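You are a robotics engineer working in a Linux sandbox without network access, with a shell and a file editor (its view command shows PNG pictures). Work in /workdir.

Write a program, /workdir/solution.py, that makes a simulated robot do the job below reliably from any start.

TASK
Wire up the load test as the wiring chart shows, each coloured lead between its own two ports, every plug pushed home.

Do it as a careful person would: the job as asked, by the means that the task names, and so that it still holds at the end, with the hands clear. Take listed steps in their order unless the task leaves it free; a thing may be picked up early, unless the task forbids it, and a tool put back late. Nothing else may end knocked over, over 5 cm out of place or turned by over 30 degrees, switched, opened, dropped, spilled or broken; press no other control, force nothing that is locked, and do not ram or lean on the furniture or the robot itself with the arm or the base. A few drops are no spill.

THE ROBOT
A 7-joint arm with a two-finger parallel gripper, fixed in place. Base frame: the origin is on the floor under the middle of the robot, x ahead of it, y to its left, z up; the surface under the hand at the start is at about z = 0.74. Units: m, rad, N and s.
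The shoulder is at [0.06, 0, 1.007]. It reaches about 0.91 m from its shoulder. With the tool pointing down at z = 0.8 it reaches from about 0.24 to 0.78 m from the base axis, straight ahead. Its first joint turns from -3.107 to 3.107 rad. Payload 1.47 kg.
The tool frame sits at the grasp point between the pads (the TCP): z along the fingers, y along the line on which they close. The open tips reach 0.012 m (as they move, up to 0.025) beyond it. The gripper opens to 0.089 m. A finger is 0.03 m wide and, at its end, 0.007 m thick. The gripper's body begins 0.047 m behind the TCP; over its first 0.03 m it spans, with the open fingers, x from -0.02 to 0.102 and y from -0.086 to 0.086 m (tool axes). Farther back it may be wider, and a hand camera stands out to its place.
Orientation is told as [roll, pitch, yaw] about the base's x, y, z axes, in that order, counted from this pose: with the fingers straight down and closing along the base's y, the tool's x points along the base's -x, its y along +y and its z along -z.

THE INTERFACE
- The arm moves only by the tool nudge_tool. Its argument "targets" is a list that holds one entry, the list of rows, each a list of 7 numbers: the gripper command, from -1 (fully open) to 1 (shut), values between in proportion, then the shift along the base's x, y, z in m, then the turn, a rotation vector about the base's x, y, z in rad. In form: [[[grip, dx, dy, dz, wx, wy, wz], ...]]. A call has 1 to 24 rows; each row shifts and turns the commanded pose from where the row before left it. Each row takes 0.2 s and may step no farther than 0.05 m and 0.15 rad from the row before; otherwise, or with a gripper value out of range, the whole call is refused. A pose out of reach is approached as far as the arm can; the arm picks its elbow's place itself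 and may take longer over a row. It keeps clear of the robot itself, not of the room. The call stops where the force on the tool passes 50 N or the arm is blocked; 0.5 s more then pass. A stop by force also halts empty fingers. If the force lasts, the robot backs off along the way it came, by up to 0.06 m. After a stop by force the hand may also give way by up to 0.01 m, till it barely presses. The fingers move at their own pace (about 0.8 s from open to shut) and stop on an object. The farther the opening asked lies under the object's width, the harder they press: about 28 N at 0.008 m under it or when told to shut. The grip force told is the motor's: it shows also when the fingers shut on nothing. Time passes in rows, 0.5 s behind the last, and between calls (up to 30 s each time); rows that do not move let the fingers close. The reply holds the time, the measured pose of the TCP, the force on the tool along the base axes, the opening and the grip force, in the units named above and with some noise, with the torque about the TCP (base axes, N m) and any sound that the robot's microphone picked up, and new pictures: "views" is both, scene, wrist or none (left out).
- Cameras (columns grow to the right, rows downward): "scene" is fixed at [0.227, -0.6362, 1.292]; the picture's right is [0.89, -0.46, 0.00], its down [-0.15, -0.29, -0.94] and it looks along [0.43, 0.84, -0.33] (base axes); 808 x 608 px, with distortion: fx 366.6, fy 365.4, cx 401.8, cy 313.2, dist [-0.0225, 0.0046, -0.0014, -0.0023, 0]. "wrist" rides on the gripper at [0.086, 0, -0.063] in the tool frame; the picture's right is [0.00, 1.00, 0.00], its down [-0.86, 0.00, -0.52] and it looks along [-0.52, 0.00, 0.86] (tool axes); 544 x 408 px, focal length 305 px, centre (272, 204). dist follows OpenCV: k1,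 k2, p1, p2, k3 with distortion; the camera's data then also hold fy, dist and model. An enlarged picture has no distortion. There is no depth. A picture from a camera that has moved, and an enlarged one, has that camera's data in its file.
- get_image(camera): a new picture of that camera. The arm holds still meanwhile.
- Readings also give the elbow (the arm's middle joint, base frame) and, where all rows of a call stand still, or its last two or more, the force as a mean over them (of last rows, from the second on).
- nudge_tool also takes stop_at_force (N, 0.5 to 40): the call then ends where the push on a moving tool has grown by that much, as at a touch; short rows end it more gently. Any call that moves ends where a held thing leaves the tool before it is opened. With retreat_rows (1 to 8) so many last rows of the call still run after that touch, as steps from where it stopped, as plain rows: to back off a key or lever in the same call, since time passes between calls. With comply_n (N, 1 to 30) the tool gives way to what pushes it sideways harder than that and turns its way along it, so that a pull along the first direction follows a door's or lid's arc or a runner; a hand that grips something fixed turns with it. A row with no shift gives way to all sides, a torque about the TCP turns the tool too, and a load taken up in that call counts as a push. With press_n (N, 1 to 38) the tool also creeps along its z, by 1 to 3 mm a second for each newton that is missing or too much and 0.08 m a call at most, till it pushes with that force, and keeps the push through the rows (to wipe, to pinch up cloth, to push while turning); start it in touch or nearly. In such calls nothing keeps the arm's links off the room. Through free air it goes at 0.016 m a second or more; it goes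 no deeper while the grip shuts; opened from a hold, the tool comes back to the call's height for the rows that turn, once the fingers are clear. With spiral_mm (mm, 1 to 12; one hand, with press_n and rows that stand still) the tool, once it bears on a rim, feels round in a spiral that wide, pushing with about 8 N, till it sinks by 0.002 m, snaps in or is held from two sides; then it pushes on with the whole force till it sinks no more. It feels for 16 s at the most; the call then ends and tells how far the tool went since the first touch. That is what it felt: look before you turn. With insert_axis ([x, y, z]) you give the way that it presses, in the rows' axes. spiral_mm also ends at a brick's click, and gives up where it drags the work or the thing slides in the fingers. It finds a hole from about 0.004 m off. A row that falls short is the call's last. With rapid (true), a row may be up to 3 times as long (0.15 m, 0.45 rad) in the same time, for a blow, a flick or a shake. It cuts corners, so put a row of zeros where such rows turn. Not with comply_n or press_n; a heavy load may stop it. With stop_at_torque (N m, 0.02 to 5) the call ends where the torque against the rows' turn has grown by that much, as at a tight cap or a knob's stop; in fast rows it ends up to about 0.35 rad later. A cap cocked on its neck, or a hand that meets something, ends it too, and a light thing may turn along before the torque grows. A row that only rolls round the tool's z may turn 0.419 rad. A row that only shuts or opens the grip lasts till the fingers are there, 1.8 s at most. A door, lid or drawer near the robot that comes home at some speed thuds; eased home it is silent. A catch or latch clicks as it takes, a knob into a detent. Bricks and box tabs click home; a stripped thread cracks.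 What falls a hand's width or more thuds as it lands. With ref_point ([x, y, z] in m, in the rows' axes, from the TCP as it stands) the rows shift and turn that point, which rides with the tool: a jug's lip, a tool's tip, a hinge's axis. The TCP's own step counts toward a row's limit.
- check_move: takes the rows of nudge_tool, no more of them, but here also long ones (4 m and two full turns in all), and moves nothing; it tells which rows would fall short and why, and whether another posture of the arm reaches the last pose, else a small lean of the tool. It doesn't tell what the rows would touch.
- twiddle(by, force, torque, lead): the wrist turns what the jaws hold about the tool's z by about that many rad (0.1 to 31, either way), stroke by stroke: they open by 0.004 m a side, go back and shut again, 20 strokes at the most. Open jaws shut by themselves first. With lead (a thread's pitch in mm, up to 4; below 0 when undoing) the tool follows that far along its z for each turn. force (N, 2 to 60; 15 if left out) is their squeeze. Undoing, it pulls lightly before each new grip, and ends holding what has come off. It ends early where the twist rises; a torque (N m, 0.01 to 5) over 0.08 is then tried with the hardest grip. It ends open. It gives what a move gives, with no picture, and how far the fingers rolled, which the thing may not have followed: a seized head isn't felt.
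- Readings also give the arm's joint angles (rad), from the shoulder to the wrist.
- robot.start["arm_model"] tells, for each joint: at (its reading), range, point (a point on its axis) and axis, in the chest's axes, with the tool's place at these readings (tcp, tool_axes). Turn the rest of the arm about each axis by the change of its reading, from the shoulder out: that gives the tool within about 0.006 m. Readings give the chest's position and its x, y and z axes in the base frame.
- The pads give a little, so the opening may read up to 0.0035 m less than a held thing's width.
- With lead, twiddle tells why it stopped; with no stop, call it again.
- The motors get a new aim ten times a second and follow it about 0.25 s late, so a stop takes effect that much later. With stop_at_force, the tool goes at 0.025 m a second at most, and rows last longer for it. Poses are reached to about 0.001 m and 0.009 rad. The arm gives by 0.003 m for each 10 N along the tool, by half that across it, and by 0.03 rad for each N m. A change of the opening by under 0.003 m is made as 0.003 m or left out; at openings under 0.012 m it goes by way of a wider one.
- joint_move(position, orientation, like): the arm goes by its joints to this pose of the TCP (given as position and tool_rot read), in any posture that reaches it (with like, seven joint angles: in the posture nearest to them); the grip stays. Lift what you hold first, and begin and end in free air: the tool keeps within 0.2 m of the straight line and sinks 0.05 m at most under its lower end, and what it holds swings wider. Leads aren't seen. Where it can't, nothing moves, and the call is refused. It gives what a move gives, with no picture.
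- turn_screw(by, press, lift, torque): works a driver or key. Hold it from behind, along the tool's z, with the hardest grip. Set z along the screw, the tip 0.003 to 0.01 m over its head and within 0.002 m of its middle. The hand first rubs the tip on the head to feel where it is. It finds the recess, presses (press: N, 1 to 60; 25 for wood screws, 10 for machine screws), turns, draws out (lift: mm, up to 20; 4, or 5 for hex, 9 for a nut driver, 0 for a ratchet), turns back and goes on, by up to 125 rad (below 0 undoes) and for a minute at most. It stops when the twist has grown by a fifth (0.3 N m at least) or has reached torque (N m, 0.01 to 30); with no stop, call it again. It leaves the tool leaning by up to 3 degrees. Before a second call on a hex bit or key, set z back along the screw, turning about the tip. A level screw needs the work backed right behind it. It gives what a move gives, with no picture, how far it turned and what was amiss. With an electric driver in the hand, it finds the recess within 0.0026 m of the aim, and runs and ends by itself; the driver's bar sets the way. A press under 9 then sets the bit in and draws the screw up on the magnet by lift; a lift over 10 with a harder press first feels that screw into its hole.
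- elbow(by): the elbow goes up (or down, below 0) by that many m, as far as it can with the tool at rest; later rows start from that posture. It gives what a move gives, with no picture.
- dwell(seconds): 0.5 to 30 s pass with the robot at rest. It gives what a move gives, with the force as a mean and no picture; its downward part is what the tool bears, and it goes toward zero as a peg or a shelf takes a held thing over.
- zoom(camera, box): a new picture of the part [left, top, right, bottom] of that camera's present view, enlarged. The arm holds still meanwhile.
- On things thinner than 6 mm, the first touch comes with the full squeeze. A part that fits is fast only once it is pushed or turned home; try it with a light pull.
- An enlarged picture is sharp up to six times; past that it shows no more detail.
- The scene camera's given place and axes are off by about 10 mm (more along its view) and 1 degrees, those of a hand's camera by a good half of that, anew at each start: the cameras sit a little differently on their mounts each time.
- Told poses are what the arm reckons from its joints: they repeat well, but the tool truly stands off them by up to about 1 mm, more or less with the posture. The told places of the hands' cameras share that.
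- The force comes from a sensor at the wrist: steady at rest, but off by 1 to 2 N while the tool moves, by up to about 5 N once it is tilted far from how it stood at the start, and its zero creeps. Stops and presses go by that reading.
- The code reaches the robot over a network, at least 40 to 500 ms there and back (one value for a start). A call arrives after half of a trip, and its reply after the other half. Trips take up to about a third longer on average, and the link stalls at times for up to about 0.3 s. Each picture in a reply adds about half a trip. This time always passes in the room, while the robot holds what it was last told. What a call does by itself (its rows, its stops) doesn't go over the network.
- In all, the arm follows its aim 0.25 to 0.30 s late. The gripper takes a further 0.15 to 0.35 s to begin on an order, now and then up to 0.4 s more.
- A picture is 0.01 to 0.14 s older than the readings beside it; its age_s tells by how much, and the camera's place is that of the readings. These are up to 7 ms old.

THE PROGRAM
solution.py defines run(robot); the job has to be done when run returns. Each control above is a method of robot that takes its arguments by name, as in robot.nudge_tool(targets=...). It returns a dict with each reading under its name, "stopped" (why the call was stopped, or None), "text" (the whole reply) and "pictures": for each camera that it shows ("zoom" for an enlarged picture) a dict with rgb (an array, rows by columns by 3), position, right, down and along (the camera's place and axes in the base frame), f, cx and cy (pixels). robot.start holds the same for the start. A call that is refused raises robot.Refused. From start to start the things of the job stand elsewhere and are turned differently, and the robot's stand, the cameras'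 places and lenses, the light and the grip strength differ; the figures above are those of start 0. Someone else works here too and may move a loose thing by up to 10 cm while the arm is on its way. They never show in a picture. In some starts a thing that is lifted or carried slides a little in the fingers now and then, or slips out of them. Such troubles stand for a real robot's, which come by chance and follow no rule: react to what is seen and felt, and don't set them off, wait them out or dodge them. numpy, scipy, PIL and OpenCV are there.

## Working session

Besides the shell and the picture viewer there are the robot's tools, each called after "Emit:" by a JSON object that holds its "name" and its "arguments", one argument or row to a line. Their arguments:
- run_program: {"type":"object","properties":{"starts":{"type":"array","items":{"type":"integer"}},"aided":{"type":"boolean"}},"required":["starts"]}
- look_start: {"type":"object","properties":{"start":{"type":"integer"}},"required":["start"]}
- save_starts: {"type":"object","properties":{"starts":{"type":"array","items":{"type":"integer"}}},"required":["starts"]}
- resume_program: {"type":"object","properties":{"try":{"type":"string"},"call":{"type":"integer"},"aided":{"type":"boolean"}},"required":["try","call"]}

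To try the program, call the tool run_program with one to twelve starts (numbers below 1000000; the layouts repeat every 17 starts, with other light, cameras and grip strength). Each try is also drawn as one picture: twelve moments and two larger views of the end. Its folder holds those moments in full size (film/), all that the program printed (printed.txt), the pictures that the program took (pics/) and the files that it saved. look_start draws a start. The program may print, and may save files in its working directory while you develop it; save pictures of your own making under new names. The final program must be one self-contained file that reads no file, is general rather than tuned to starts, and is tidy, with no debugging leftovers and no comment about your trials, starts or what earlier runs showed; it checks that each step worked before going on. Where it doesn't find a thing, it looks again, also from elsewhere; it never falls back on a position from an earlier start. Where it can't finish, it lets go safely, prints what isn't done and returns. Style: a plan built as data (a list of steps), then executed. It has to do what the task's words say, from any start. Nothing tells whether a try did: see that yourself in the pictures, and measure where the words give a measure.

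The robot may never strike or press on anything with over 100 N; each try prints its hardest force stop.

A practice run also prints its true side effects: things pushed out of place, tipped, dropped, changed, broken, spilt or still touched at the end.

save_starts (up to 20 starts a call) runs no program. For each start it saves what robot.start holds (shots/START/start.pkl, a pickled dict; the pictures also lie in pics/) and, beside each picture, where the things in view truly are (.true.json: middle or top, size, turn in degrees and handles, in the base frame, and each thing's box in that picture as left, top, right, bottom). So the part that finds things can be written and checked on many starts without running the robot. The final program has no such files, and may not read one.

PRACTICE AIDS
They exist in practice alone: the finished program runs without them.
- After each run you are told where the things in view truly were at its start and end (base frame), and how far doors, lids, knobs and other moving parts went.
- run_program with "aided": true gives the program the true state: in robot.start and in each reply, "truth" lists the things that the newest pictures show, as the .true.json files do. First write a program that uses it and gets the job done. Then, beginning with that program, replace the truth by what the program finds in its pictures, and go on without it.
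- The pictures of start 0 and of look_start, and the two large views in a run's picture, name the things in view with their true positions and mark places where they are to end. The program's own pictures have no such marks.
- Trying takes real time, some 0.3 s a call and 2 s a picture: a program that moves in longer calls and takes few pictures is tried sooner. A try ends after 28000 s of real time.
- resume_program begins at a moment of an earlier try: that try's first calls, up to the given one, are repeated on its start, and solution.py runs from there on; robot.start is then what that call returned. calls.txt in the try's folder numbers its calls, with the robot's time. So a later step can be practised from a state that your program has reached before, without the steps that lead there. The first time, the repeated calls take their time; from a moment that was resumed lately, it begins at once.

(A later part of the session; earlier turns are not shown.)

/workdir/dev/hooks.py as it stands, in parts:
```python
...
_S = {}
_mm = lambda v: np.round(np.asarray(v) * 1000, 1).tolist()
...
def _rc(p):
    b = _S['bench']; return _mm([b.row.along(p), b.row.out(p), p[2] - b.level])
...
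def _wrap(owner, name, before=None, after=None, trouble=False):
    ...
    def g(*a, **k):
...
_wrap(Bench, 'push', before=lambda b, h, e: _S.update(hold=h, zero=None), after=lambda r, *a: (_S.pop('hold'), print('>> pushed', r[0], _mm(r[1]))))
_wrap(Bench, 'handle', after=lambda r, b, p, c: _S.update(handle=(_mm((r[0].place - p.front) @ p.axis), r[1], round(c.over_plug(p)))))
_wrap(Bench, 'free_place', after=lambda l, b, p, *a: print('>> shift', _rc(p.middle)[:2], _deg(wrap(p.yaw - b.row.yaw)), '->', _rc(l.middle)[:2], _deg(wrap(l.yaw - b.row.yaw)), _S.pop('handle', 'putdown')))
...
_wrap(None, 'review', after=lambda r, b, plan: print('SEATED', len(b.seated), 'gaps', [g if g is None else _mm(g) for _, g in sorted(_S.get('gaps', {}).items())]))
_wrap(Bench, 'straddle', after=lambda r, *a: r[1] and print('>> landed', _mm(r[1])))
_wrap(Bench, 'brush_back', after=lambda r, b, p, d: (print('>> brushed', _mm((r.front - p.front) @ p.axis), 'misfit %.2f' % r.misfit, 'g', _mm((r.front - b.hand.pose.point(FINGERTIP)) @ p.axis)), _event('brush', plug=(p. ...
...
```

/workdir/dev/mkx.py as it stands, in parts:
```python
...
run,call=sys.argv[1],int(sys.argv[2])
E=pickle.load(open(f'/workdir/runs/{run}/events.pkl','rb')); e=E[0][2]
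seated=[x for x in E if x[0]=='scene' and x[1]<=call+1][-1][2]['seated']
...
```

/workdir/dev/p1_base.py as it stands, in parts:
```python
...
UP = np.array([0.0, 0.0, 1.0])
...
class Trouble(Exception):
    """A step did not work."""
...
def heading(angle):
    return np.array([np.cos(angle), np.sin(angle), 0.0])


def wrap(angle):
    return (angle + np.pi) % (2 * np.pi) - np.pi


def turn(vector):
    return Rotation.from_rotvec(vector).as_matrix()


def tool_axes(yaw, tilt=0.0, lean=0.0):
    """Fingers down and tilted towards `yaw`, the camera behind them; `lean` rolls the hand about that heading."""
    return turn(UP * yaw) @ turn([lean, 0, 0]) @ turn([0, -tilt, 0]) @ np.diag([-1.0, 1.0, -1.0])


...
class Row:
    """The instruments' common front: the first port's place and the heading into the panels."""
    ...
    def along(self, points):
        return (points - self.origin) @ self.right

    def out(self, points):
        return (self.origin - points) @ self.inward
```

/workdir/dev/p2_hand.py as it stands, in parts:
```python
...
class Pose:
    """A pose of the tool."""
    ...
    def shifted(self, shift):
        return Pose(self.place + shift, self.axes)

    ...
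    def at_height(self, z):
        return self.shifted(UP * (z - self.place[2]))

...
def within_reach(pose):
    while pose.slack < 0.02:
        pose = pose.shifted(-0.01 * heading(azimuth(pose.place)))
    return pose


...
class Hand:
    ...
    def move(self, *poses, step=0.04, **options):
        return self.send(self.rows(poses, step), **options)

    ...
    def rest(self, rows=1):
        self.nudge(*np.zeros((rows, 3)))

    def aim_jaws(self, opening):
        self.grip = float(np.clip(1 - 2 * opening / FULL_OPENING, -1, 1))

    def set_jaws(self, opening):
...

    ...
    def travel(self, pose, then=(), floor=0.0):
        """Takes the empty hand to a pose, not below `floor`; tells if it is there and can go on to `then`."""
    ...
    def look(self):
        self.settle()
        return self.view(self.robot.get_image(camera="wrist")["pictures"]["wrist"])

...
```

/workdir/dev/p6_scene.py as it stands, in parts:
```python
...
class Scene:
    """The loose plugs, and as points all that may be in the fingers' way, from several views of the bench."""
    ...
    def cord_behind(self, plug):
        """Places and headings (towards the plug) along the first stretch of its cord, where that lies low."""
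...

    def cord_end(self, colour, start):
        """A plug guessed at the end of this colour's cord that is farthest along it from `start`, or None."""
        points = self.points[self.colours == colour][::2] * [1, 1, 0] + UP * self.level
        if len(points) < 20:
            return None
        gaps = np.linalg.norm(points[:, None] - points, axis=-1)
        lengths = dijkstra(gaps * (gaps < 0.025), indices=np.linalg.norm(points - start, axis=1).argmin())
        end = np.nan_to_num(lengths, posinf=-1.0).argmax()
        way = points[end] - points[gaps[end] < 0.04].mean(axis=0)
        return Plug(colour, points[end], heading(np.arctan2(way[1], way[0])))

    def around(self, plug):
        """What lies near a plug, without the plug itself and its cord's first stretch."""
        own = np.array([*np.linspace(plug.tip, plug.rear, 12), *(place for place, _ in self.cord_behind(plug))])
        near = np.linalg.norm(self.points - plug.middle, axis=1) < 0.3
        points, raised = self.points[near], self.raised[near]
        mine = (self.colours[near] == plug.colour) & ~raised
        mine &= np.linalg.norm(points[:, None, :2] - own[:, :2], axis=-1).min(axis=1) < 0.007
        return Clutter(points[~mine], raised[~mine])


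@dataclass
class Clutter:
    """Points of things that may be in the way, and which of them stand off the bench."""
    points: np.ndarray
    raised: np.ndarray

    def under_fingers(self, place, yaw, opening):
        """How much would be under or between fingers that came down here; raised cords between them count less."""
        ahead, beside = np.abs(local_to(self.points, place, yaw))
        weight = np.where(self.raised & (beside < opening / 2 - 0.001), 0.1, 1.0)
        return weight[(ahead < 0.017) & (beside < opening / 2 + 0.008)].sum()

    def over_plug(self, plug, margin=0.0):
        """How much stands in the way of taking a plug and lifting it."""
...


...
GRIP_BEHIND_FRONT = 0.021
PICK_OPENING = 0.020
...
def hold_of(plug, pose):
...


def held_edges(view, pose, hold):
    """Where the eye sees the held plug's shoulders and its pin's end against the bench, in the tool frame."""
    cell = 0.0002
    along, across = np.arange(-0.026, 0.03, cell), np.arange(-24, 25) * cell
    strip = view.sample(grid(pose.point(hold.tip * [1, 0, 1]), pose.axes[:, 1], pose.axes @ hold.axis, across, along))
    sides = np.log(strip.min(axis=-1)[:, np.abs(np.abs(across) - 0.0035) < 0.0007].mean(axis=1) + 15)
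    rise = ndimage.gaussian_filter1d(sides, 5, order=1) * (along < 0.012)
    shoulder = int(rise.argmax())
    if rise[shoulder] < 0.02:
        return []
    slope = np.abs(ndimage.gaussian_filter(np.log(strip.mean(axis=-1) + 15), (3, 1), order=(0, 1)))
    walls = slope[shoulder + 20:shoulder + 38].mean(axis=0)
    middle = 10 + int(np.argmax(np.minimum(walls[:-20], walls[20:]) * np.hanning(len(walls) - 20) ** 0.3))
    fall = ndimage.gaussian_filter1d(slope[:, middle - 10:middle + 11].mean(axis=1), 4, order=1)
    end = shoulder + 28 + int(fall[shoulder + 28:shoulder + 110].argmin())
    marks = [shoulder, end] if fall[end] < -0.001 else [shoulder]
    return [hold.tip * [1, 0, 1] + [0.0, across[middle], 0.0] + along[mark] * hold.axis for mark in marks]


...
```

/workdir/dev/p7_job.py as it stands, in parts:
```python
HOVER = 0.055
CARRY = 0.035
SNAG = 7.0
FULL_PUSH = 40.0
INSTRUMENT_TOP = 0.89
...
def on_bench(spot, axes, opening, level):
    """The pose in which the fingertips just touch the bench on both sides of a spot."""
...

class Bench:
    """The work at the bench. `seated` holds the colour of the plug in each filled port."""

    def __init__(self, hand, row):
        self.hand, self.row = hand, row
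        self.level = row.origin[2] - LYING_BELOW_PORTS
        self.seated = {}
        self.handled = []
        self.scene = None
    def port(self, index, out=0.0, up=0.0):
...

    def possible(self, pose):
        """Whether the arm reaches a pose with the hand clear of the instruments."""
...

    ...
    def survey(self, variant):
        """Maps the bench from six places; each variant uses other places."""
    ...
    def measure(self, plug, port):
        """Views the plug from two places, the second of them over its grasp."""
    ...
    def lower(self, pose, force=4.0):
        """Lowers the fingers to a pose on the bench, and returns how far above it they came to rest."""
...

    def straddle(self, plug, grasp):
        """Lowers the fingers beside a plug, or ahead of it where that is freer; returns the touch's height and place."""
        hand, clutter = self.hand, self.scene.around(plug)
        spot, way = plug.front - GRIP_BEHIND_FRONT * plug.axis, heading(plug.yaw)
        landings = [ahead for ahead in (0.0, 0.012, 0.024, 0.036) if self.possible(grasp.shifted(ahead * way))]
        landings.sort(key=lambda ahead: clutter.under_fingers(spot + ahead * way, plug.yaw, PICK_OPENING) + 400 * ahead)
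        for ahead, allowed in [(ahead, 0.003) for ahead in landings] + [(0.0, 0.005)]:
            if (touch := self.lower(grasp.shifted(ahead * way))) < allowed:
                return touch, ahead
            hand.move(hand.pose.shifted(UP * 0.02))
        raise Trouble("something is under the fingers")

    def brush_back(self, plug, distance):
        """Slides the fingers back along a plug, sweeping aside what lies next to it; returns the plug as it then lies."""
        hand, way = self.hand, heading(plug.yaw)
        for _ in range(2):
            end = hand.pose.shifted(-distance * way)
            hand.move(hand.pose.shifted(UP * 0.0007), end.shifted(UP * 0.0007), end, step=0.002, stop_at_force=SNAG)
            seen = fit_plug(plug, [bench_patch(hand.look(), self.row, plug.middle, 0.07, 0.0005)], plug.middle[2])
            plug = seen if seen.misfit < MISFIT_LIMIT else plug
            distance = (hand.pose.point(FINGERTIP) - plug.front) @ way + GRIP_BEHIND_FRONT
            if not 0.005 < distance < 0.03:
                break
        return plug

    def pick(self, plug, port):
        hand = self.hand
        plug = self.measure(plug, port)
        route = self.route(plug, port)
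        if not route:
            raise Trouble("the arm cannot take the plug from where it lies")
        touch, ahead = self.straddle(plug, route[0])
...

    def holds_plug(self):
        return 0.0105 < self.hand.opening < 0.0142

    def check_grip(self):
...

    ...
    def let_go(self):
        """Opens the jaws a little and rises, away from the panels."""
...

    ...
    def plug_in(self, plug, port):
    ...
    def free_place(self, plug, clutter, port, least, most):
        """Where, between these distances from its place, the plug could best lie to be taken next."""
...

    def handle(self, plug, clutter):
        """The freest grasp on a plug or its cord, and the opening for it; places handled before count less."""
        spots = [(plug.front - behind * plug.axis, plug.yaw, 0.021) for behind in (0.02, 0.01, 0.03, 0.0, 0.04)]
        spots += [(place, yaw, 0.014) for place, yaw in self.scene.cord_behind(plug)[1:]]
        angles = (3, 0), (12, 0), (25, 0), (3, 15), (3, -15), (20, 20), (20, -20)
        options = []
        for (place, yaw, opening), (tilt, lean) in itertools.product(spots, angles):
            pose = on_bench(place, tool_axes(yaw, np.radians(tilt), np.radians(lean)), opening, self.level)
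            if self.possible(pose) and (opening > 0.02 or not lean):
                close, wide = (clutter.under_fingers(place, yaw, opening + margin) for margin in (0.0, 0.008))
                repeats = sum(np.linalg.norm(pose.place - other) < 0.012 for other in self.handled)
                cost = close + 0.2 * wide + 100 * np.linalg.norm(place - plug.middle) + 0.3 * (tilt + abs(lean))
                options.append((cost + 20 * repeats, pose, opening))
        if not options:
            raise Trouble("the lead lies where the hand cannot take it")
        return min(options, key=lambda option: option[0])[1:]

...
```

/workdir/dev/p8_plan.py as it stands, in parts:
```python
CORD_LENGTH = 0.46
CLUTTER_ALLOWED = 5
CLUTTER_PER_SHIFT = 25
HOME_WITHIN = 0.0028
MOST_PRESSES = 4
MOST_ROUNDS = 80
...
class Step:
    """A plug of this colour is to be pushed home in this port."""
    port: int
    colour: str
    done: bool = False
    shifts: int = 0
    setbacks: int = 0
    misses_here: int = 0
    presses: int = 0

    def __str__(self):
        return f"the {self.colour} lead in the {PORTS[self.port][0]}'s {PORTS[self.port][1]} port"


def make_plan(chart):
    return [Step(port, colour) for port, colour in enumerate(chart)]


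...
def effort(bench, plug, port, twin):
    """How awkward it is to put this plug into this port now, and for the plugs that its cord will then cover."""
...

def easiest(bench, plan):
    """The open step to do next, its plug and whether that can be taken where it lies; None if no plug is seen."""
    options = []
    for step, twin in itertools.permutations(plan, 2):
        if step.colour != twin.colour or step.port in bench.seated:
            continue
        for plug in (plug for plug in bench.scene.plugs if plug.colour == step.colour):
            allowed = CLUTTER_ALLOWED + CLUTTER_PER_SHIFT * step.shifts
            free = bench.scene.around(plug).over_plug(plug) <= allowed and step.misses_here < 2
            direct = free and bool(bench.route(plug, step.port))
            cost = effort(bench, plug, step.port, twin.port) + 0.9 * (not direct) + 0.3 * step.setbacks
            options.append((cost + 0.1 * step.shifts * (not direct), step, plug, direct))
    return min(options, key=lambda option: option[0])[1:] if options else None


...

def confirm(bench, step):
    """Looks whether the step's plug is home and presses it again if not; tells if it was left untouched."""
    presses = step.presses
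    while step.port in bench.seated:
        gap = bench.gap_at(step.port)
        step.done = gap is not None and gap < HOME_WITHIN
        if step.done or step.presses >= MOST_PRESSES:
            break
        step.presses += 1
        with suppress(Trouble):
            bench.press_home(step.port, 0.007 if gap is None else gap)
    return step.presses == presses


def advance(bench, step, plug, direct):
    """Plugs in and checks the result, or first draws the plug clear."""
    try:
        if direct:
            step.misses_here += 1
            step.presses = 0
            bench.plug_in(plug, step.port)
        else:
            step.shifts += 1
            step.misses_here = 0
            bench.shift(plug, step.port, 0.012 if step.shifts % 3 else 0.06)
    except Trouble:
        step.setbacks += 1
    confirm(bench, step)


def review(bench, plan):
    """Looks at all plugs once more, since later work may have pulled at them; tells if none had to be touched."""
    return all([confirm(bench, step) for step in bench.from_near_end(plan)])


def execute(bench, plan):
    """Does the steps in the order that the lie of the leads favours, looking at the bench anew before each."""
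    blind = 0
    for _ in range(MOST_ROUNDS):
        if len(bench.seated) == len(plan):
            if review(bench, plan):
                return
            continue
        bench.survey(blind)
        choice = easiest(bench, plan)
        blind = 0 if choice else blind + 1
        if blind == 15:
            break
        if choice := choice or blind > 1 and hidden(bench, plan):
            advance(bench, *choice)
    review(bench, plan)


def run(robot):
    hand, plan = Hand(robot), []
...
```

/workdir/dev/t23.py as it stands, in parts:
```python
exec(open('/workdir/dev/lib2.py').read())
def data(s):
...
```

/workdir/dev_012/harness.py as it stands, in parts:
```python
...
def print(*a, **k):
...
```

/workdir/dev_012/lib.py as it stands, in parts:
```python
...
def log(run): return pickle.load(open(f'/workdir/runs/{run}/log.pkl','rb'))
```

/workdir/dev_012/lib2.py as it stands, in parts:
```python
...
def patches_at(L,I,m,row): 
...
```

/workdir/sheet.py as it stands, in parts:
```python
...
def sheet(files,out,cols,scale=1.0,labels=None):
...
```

View /workdir/v/b.png

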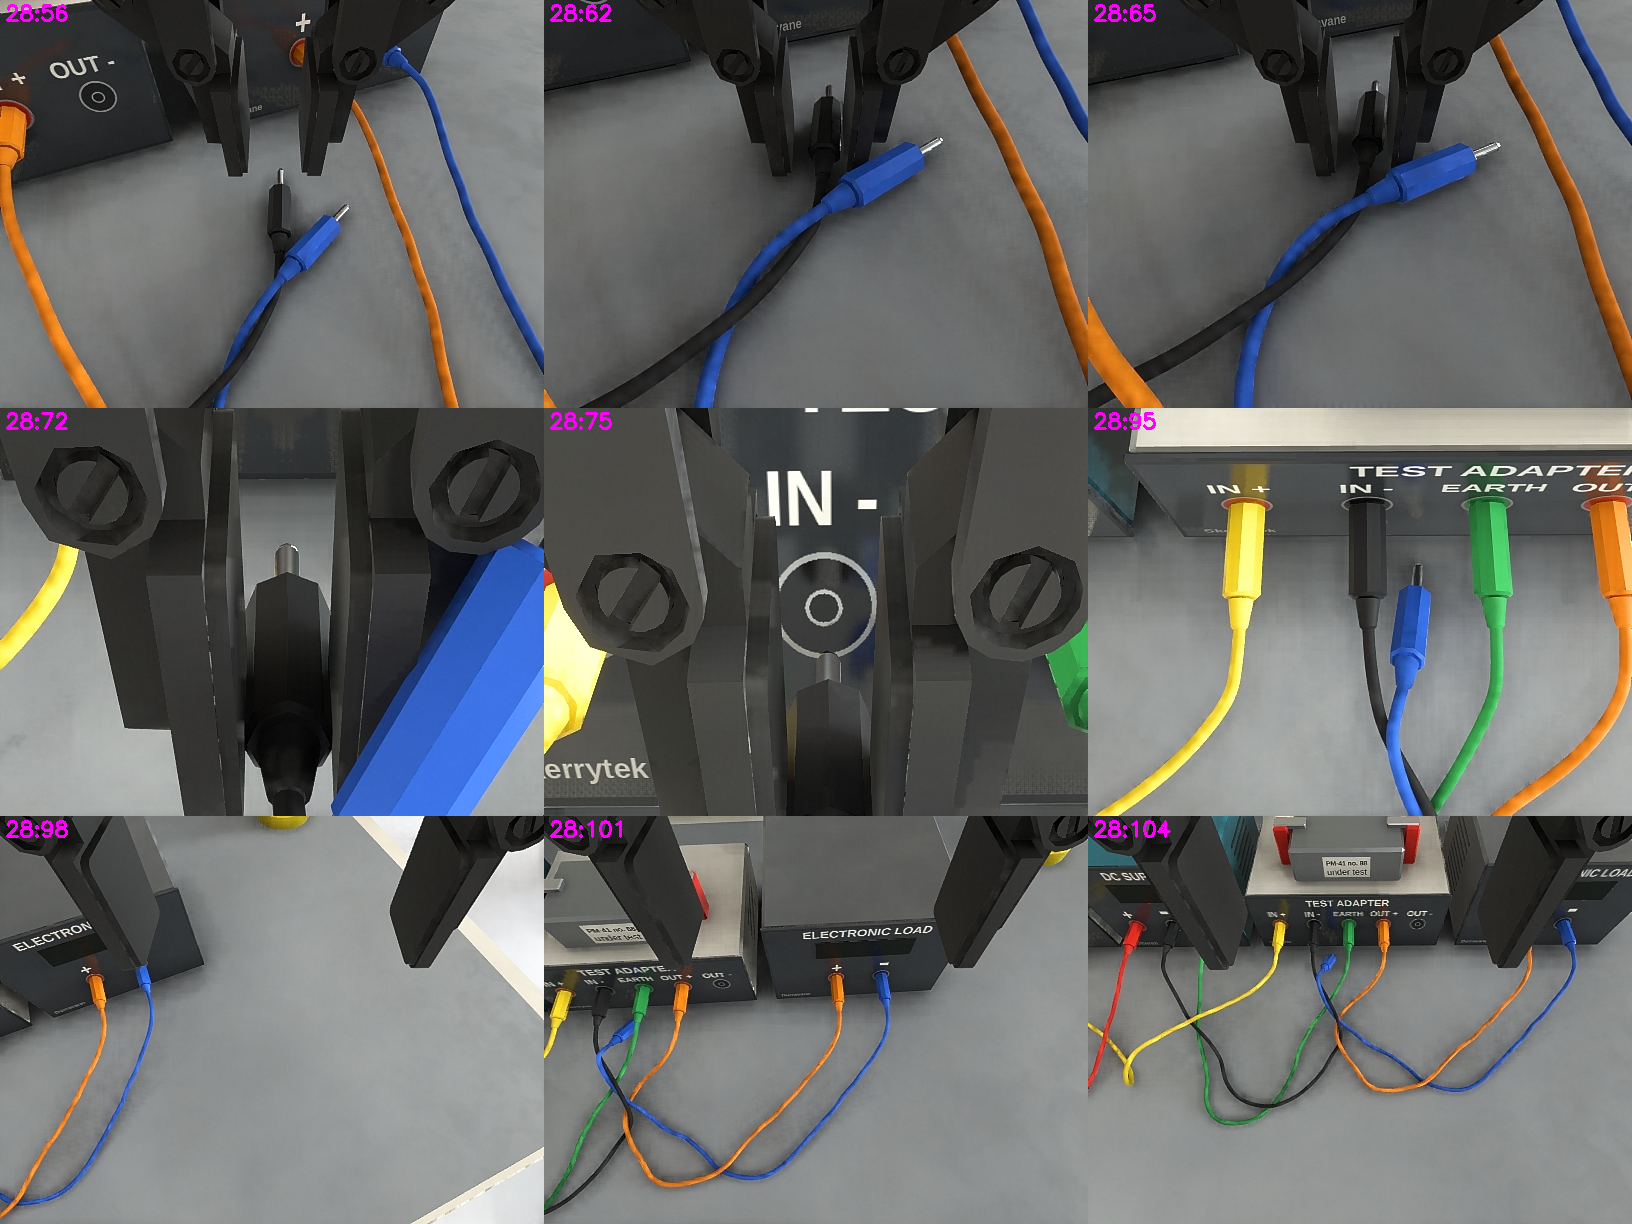

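View /workdir/v/a.png

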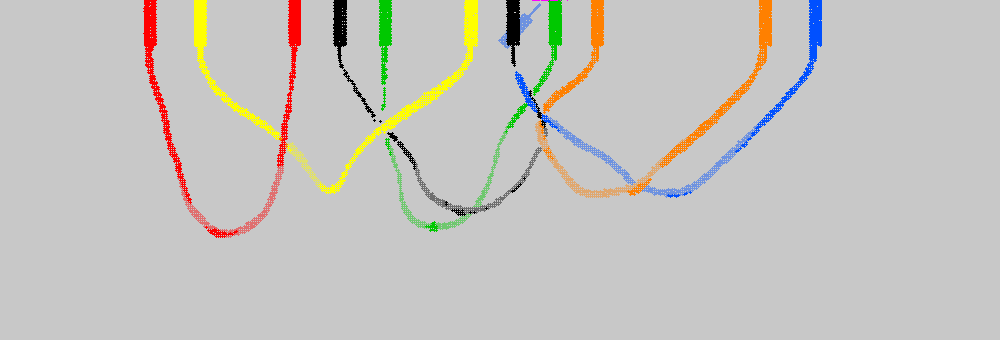

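```bash
cd /workdir; cat > dev/ed.py <<'EOF'
def sub(path, *pairs):
    s=open(path).read()
    for a,b in pairs:
        assert s.count(a)==1,(path,a,s.count(a))
        s=s.replace(a,b)
    open(path,'w').write(s)
def between(path,a,b):
    s=open(path).read(); i=s.index(a); return s[i:s.index(b,i) if b else None]
EOF
python - <<'EOF'
exec(open('dev/ed.py').read())
P='dev/p6_scene.py'
sub(P,(between(P,"    def cord_end(","    def around("),'''    def cord_from(self, colour, anchor):
        """Where this colour's cord lies low: place, heading away from the anchor, length from it, length beyond."""
        own = self.colours == colour
        points, raised = self.points[own][::2], self.raised[own][::2]
        if len(points) < 20:
            return []
        gaps = np.linalg.norm(points[:, None, :2] - points[:, :2], axis=-1)
        lengths = dijkstra(gaps * (gaps < 0.03), indices=np.linalg.norm(points - anchor, axis=1).argmin())
        joined, places = np.isfinite(lengths), []
        for index in np.flatnonzero(joined & ~raised)[::4]:
            near = gaps[index] < 0.015
            way = (lengths[near] - lengths[near].mean()) @ points[near]
            if near.sum() > 10:
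                places.append((points[gaps[index] < 0.007].mean(axis=0), np.arctan2(way[1], way[0]),
                               lengths[index], lengths[joined].max() - lengths[index]))
        return places

    def besides(self, colour):
        return Clutter(self.points[self.colours != colour], self.raised[self.colours != colour])

'''),
("np.arange(-0.026, 0.03, cell)","np.arange(-0.034, 0.03, cell)"))
P='dev/p7_job.py'
sub(P,
(between(P,"    def straddle(","    def holds_plug"),'''    def straddle(self, plug, grasp):
        """Lowers the fingers beside a plug and returns how far above the grasp they touched.

        Where things lie next to the plug, the fingers land ahead of it and sweep them aside as they slide back.
        """
        hand, clutter = self.hand, self.scene.around(plug)
        spot, way = plug.front - GRIP_BEHIND_FRONT * plug.axis, heading(plug.yaw)
        landings = [ahead for ahead in (0.0, 0.012, 0.024, 0.036) if self.possible(grasp.shifted(ahead * way))]
        landings.sort(key=lambda ahead: clutter.under_fingers(spot + ahead * way, plug.yaw, PICK_OPENING) + 400 * ahead)
        for ahead, allowed in [(ahead, 0.003) for ahead in landings] + [(0.0, 0.005)]:
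            if (touch := self.lower(grasp.shifted(ahead * way))) < allowed:
                if ahead:
                    end = grasp.at_height(hand.pose.place[2])
                    hand.move(hand.pose.shifted(UP * 0.0007), end.shifted(UP * 0.0007), end, step=0.002, stop_at_force=SNAG)
                return touch
            hand.move(hand.pose.shifted(UP * 0.02))
        raise Trouble("something is under the fingers")

    def pick(self, plug, port):
        hand = self.hand
        plug = self.measure(plug, port)
        route = self.route(plug, port)
        if not route:
            raise Trouble("the arm cannot take the plug from where it lies")
        touch = self.straddle(plug, route[0])
        hand.set_jaws(0.0)
        hand.rest()
        self.check_grip()
        return hold_of(plug, hand.pose.shifted(-UP * (min(touch, 0.001) + 0.0008)))

'''),
(between(P,"    def handle(",None),'''    def handle(self, spots, clutter):
        """The freest grasp at one of the spots, and that spot; places that were handled before count less."""
        angles = (3, 0), (12, 0), (25, 0), (3, 15), (3, -15), (20, 20), (20, -20)
        options = []
        for spot in spots:
            close, wide = (clutter.under_fingers(spot.place, spot.yaw, spot.opening + margin) for margin in (0.0, 0.008))
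            for tilt, lean in angles if spot.opening > CORD_OPENING else angles[:3]:
                axes = tool_axes(spot.yaw, np.radians(tilt), np.radians(lean))
                pose = on_bench(spot.place, axes, spot.opening, self.level)
                if close < 80 and self.possible(pose):
                    repeats = sum(np.linalg.norm(pose.place - other) < 0.012 for other in self.handled)
                    cost = close + 0.2 * wide + 100 * spot.from_plug + 0.3 * (tilt + abs(lean)) + 20 * repeats
                    options.append((cost, pose, spot))
        if not options:
            raise Trouble("the lead lies where the hand cannot take it")
        return min(options, key=lambda option: option[0])[1:]

    def draw(self, grasp, opening, goal):
        """Grips a lead and draws it along just over the bench."""
        hand, goal = self.hand, within_reach(goal)
        self.handled.append(grasp.place)
        hand.aim_jaws(opening)
        if not any(hand.travel(grasp.shifted(UP * HOVER), stops, floor=0.85) for stops in ([grasp, goal], [grasp])):
            raise Trouble("the arm does not reach the lead")
        try:
            if self.lower(grasp, 6.0) > 0.006:
                raise Trouble("something is under the fingers")
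            hand.set_jaws(0.0)
            if hand.opening < 0.0015:
                raise Trouble("the lead is not in the jaws")
            hand.move(hand.pose.shifted(UP * 0.012), goal.shifted(UP * 0.012), step=0.005, stop_at_force=SNAG)
            self.lower(hand.pose.at_height(goal.place[2] + 0.002))
        finally:
            self.let_go()

    def shift(self, plug, port):
        """Draws a plug that cannot be taken where it lies to a free place."""
        places = [(plug.front - back * plug.axis, plug.yaw, PICK_OPENING) for back in (0.02, 0.01, 0.03, 0.0, 0.04)]
        places += [(place, yaw, CORD_OPENING) for place, yaw in self.scene.cord_behind(plug)[1:]]
        clutter = self.scene.around(plug)
        grasp, spot = self.handle([Spot(*place, np.linalg.norm(place[0] - plug.middle)) for place in places], clutter)
        lying = self.free_place(plug, clutter, port, 0.03, 0.10)
        spin = turn(UP * wrap(lying.yaw - plug.yaw))
        self.draw(grasp, spot.opening, Pose(lying.middle + spin @ (grasp.place - plug.middle), spin @ grasp.axes))

    def tug(self, colour, anchor):
        """Pulls a cord back along itself towards its end at the anchor, so that its other plug comes out of a tangle."""
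        row, spots = self.row, []
        for place, yaw, length, beyond in self.scene.cord_from(colour, anchor):
            goals = [place - pull * heading(yaw) for pull in (0.11, 0.08, 0.05)]
            goals = [goal + row.inward * (row.out(goal) - np.clip(row.out(goal), 0.10, 0.27)) for goal in goals]
            goals = [goal for goal in goals if np.linalg.norm(goal - anchor) < length]
            if goals and beyond > 0.05:
                facing = row.yaw + wrap(2 * (yaw - row.yaw)) / 2
                spots.append(Spot(place, facing, CORD_OPENING, beyond, goals[0] - place))
        grasp, spot = self.handle(spots, self.scene.besides(colour))
        self.draw(grasp, spot.opening, grasp.shifted(spot.pull))
'''),
("SNAG = 7.0\n","CORD_OPENING = 0.014\nSNAG = 7.0\n"),
("class Bench:",'''@dataclass
class Spot:
    """A place at which a lead could be gripped, and the pull that would follow."""
    place: np.ndarray
    yaw: float
    opening: float
    from_plug: float
    pull: np.ndarray = None


class Bench:'''))
P='dev/p8_plan.py'
sub(P,
("""    colour: str
    done""","""    colour: str
    twin: int
    done"""),
('"""A plug of this colour is to be pushed home in this port."""','"""A plug of this colour is to be pushed home in this port; the lead\'s other end belongs in `twin`."""'),
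("""    return [Step(port, colour) for port, colour in enumerate(chart)]
""","""    pairs = itertools.permutations(range(len(chart)), 2)
    return [Step(port, chart[port], twin) for port, twin in pairs if chart[port] == chart[twin]]
"""),
(between(P,"def easiest(","def confirm("),'''def easiest(bench, steps):
    """The step to do next, its plug and whether that can be taken where it lies; None if no plug is seen."""
    options = []
    for step, plug in itertools.product(steps, bench.scene.plugs):
        if plug.colour == step.colour:
            free = bench.scene.around(plug).over_plug(plug) <= min(5 + 25 * step.shifts, 100)
            direct = free and step.tries_here < 2 and bool(bench.route(plug, step.port))
            cost = effort(bench, plug, step.port, step.twin) + 0.3 * step.setbacks
            options.append((cost + (0.9 + 0.1 * step.shifts) * (not direct), step, plug, direct))
    return min(options, key=lambda option: option[0])[1:] if options else None


'''),
("CLUTTER_ALLOWED = 5\nCLUTTER_PER_SHIFT = 25\n",""),
("misses_here: int","tries_here: int"),
(between(P,"def advance(","def review("),'''def draw_clear(bench, step, plug):
    """Shifts the plug; tugs at its cord instead where the plug is not seen, cannot be shifted or stays entangled."""
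    if plug and step.shifts % 3:
        with suppress(Trouble):
            return bench.shift(plug, step.port)
    mates = [other.tip for other in bench.scene.plugs if other.colour == step.colour and other is not plug]
    return bench.tug(step.colour, mates[0] if mates else bench.port(step.twin))


def advance(bench, step, plug, direct):
    """Plugs in and checks the result, or first draws the plug clear."""
    try:
        if direct:
            step.tries_here, step.presses = step.tries_here + 1, 0
            bench.plug_in(plug, step.port)
        else:
            step.tries_here, step.shifts = 0, step.shifts + 1
            draw_clear(bench, step, plug)
    except Trouble:
        step.setbacks += 1
    confirm(bench, step)


'''),
(between(P,"    blind = 0\n    for _","    review(bench, plan)\n\n"),'''    blind = 0
    for _ in range(MOST_ROUNDS):
        steps = [step for step in plan if step.port not in bench.seated]
        if not steps:
            if review(bench, plan):
                return
            continue
        bench.survey(blind)
        choice = easiest(bench, steps)
        blind = 0 if choice else blind + 1
        if choice:
            advance(bench, *choice)
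        elif blind > 12:
            break
        elif blind > 1:
            advance(bench, min(steps, key=lambda step: step.shifts), None, False)
'''))
H='dev/hooks.py'
sub(H,(between(H,"_wrap(Bench, 'straddle'",None),"""_wrap(Bench, 'straddle', before=lambda b, p, g: _S.update(grasp=g), after=lambda *a: _S.pop('grasp'))
_wrap(Bench, 'lower', before=lambda b, p, *a: 'grasp' in _S and 1e-4 < (d := np.linalg.norm(p.place - _S['grasp'].place)) < .04 and print('>> landed', _mm(d)))
_wrap(Bench, 'tug', trouble=True, before=lambda b, c, a: print('>> shift TUG'))
_wrap(Bench, 'handle', after=lambda r, b, *a: r[1].pull is not None and print('>> shift', _rc(r[1].place)[:2], '->', _rc(r[1].place + r[1].pull)[:2], _mm(r[1].from_plug)))
"""),
("(_mm((r[0].place - p.front) @ p.axis), r[1], round(c.over_plug(p)))","(_mm(r[1].from_plug), r[1].opening, round(c.under_fingers(r[1].place, r[1].yaw, r[1].opening)))"))
EOF
cat > dev/t25.py <<'EOF'
exec(open('/workdir/dev/lib2.py').read())
ims=[]
class H: pass
for a in sys.argv[1:]:
    run,k,col,twin=a.split(':'); L=log(run); E=pickle.load(open(f'/workdir/runs/{run}/events.pkl','rb')); e=E[0][2]; row=Row(e['origin'],e['yaw'])
    s=[x for x in E if x[0]=='scene' and x[1]<=int(k)][-1]
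    I=[i for i,(n,k,r) in enumerate(L) if n=='get_image' and i<s[1]][-6:]
    b=Bench(H(),row); b.scene=sc=Scene(patches_at(L,I,e['mount'],row),row,s[2]['seated']); im=draw(sc)
    px=lambda p:(int((row.along(p)+.15)*1000),int(row.out(p)*1000))
    def d(g,o,goal): b.handled.append(g.place); cv2.arrowedLine(im,px(g.place),px(goal.place),(255,0,255),1,tipLength=.1)
    b.draw=d; t=time.time()
    for _ in range(3): b.tug(col,b.port(int(twin)))
    print(a,time.time()-t,[(p.colour,round(p.misfit,2)) for p in sc.plugs]); ims.append(im)
sheet(ims,'v/a.png',2,.9)
EOF
python dev/t25.py 013_start28:114:blue:11 012_start28:1096:blue:11 012_start32:548:black:6 012_start30:736:red:2 012_start29:590:red:2 012_start27:497:black:3
```

```text
013_start28:114:blue:11 0.08388519287109375 [('blue', np.float64(0.04))]
012_start28:1096:blue:11 0.07977986335754395 [('blue', np.float64(0.04)), ('black', np.float64(0.07))]
012_start32:548:black:6 0.05591583251953125 [('yellow', np.float64(0.06)), ('black', np.float64(0.14))]Traceback (most recent call last):
  File "/workdir/dev/t25.py", line 12, in <module>
    for _ in range(3): b.tug(col,b.port(int(twin)))
                       ~~~~~^^^^^^^^^^^^^^^^^^^^^^^
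  File "p7_job.py", line 371, in tug
  File "p7_job.py", line 330, in handle
Trouble: the lead lies where the hand cannot take it
```

View /workdir/v/a.png

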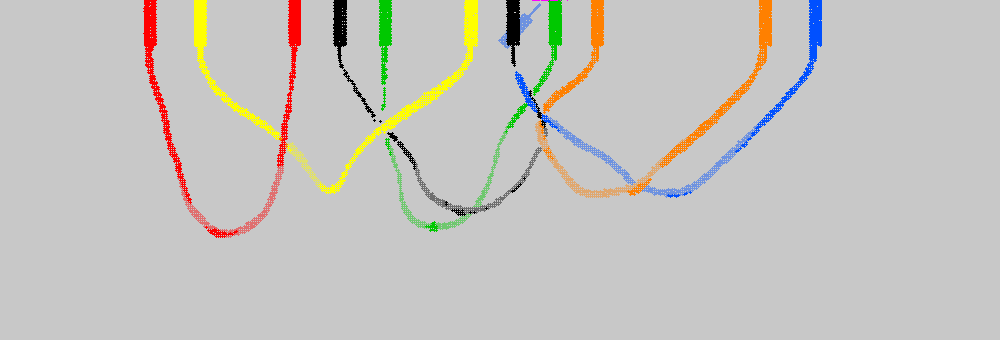

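```bash
cd /workdir && ls && ls dev && wc -l dev/p*.py && cat dev/build.sh && cat dev/hooks.py
```

```text
__pycache__
dev
dev_009
dev_012
pics
runs
sheet.py
shots
solution.py
start0
v
build.sh
cal006.pkl
ed.py
harness.py
hooks.py
lib.py
lib0.py
lib2.py
mkx.py
p1_base.py
p2_hand.py
p3_row.py
p4_cal.py
p5_see.py
p6_scene.py
p7_job.py
p8_plan.py
pics.py
rep.py
solution_009.py
t1.py
t10.py
t11.py
t12.py
t13.py
t14.py
t15.py
t16.py
t17.py
t18.py
t19.py
t2.py
t20.py
t21.py
t22.py
t23.py
t24.py
t25.py
t3.py
t4.py
t5.py
t6.py
t7.py
t8.py
t9.py
x1.py
x2.py
z012.pkl
  136 dev/p1_base.py
  161 dev/p2_hand.py
   63 dev/p3_row.py
   76 dev/p4_cal.py
  221 dev/p5_see.py
  192 dev/p6_scene.py
  372 dev/p7_job.py
  141 dev/p8_plan.py
   10 dev/pics.py
 1372 total
cd /workdir/dev; for f in p[0-9]_*.py; do cat $f; echo; echo; done | cat -s > ../solution.py; [ "$1" = final ] || cat harness.py hooks.py >> ../solution.py; python -m py_compile ../solution.py && wc -l ../solution.py


EVENTS = []
_S = {}
_mm = lambda v: np.round(np.asarray(v) * 1000, 1).tolist()
_deg = lambda x: round(float(np.degrees(x)), 1)
def _rc(p):
    b = _S['bench']; return _mm([b.row.along(p), b.row.out(p), p[2] - b.level])
def _event(tag, **info):
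    EVENTS.append((tag, len(LOG), info)); _pickle.dump(EVENTS, open('events.pkl', 'wb'))
def _wrap(owner, name, before=None, after=None, trouble=False):
    f = getattr(owner, name) if owner else globals()[name]
    def g(*a, **k):
        if before: before(*a)
        try:
            r = f(*a, **k)
        except Trouble as e:
            if trouble: print('TROUBLE (x)', e)
            raise
        if after: after(r, *a)
        return r
    setattr(owner, name, g) if owner else globals().__setitem__(name, g)
def _init(r, b, hand, row):
    _S['bench'] = b
    print('>> row', row.origin.tolist(), row.yaw, 'mount', _mm(hand.mount)); _event('row', origin=row.origin, yaw=row.yaw, mount=hand.mount)
_wrap(Bench, '__init__', after=_init)
def _scene(r, b, v):
    sc = b.scene
    print('>> scene', len(sc.plugs), '+', len(b.seated), [(p.colour[:3], *np.round(_rc(p.middle)[:2]).astype(int).tolist(), round(float(p.misfit), 2), round(sc.around(p).over_plug(p))) for p in sc.plugs])
    _event('scene', seated=dict(b.seated), plugs=[(p.colour, p.front, p.axis) for p in sc.plugs])
_wrap(Bench, 'survey', after=_scene)
_wrap(None, 'easiest', after=lambda r, *a: r or print('NOTHING SEEN'))
_wrap(None, 'advance', before=lambda b, s, p, d: print('STEP', (s.colour, s.port), 'plug_in' if d else 'shift', 0))
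for _n in ('plug_in', 'shift'): _wrap(Bench, _n, trouble=True)
_wrap(Bench, 'press_home', before=lambda b, p, g: print('STEP', (b.seated[p], p), 'press', g), trouble=True)
_wrap(Bench, 'measure', after=lambda f, b, p, port: print('>> measure', _rc(f.middle), 'yaw %.0f misfit %.2f moved %.1f' % (_deg(wrap(f.yaw - b.row.yaw)), f.misfit, np.linalg.norm(f.middle - p.middle) * 1e3)))
_wrap(Bench, 'lower', after=lambda t, *a: (_S.update(touch=t), print('>> touch', _mm(t))))
_wrap(Bench, 'pick', after=lambda h, b, *a: print('>> grasped dz', _mm(_S['touch']), 'tip', _mm(h.tip), 'tilt', _deg(h.tilt), 'open', b.hand.opening))
_wrap(None, 'held_edges', after=lambda r, *a: _S.update(edges=len(r)))
_wrap(Bench, 'inspect', after=lambda s, b, h, *a: (print('>> inspect', _S['edges'], _mm(s.tip - h.tip), _deg(s.tilt - h.tilt)), _event('inspect', tip=h.tip, tilt=h.tilt, place=b.hand.pose.place, axes=b.hand.pose.axes)))
_wrap(None, 'find_ring', after=lambda r, *a: _S.update(match=r[1]))
def _port(seen, b, h, port, lean):
    _S['port'] = seen; e = seen - b.port(port); print('>> port r %.1f u %.1f match %.2f' % (e @ b.row.right * 1e3, e[2] * 1e3, _S['match'])); _event('port')
_wrap(Bench, 'sight_port', after=_port)
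_wrap(Bench, 'at_port', before=lambda b, port, *a: _S.update(port=b.port(port)))
def _nudged(r, hand, *shifts):
    if 'hold' not in _S: return
    if len(shifts) == 2 and _S['zero'] is None: _S['zero'] = hand.force
    elif len(shifts) == 2: return
    row = _S['bench'].row; e = hand.pose.point(_S['hold'].tip) - _S['port']; f = hand.force - _S['zero']
    print('>> push d %.1f r %.1f u %.1f  F %.1f r %.1f u %.1f' % (e @ row.inward * 1e3, e @ row.right * 1e3, e[2] * 1e3, -f @ row.inward, f @ row.right, f[2]), hand.heard)
_wrap(Hand, 'nudge', after=_nudged)
_wrap(Bench, 'push', before=lambda b, h, e: _S.update(hold=h, zero=None), after=lambda r, *a: (_S.pop('hold'), print('>> pushed', r[0], _mm(r[1]))))
_wrap(Bench, 'handle', after=lambda r, b, p, c: _S.update(handle=(_mm(r[1].from_plug), r[1].opening, round(c.under_fingers(r[1].place, r[1].yaw, r[1].opening)))))
_wrap(Bench, 'free_place', after=lambda l, b, p, *a: print('>> shift', _rc(p.middle)[:2], _deg(wrap(p.yaw - b.row.yaw)), '->', _rc(l.middle)[:2], _deg(wrap(l.yaw - b.row.yaw)), _S.pop('handle', 'putdown')))
_wrap(Bench, 'gap_at', after=lambda r, b, p: (_S.setdefault('gaps', {}).update({p: r}), print('>> gap', p, None if r is None else _mm(r))))
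_wrap(None, 'review', after=lambda r, b, plan: print('SEATED', len(b.seated), 'gaps', [g if g is None else _mm(g) for _, g in sorted(_S.get('gaps', {}).items())]))
_wrap(Bench, 'straddle', before=lambda b, p, g: _S.update(grasp=g), after=lambda *a: _S.pop('grasp'))
_wrap(Bench, 'lower', before=lambda b, p, *a: 'grasp' in _S and 1e-4 < (d := np.linalg.norm(p.place - _S['grasp'].place)) < .04 and print('>> landed', _mm(d)))
_wrap(Bench, 'tug', trouble=True, before=lambda b, c, a: print('>> shift TUG'))
_wrap(Bench, 'handle', after=lambda r, b, *a: r[1].pull is not None and print('>> shift', _rc(r[1].place)[:2], '->', _rc(r[1].place + r[1].pull)[:2], _mm(r[1].from_plug)))
```

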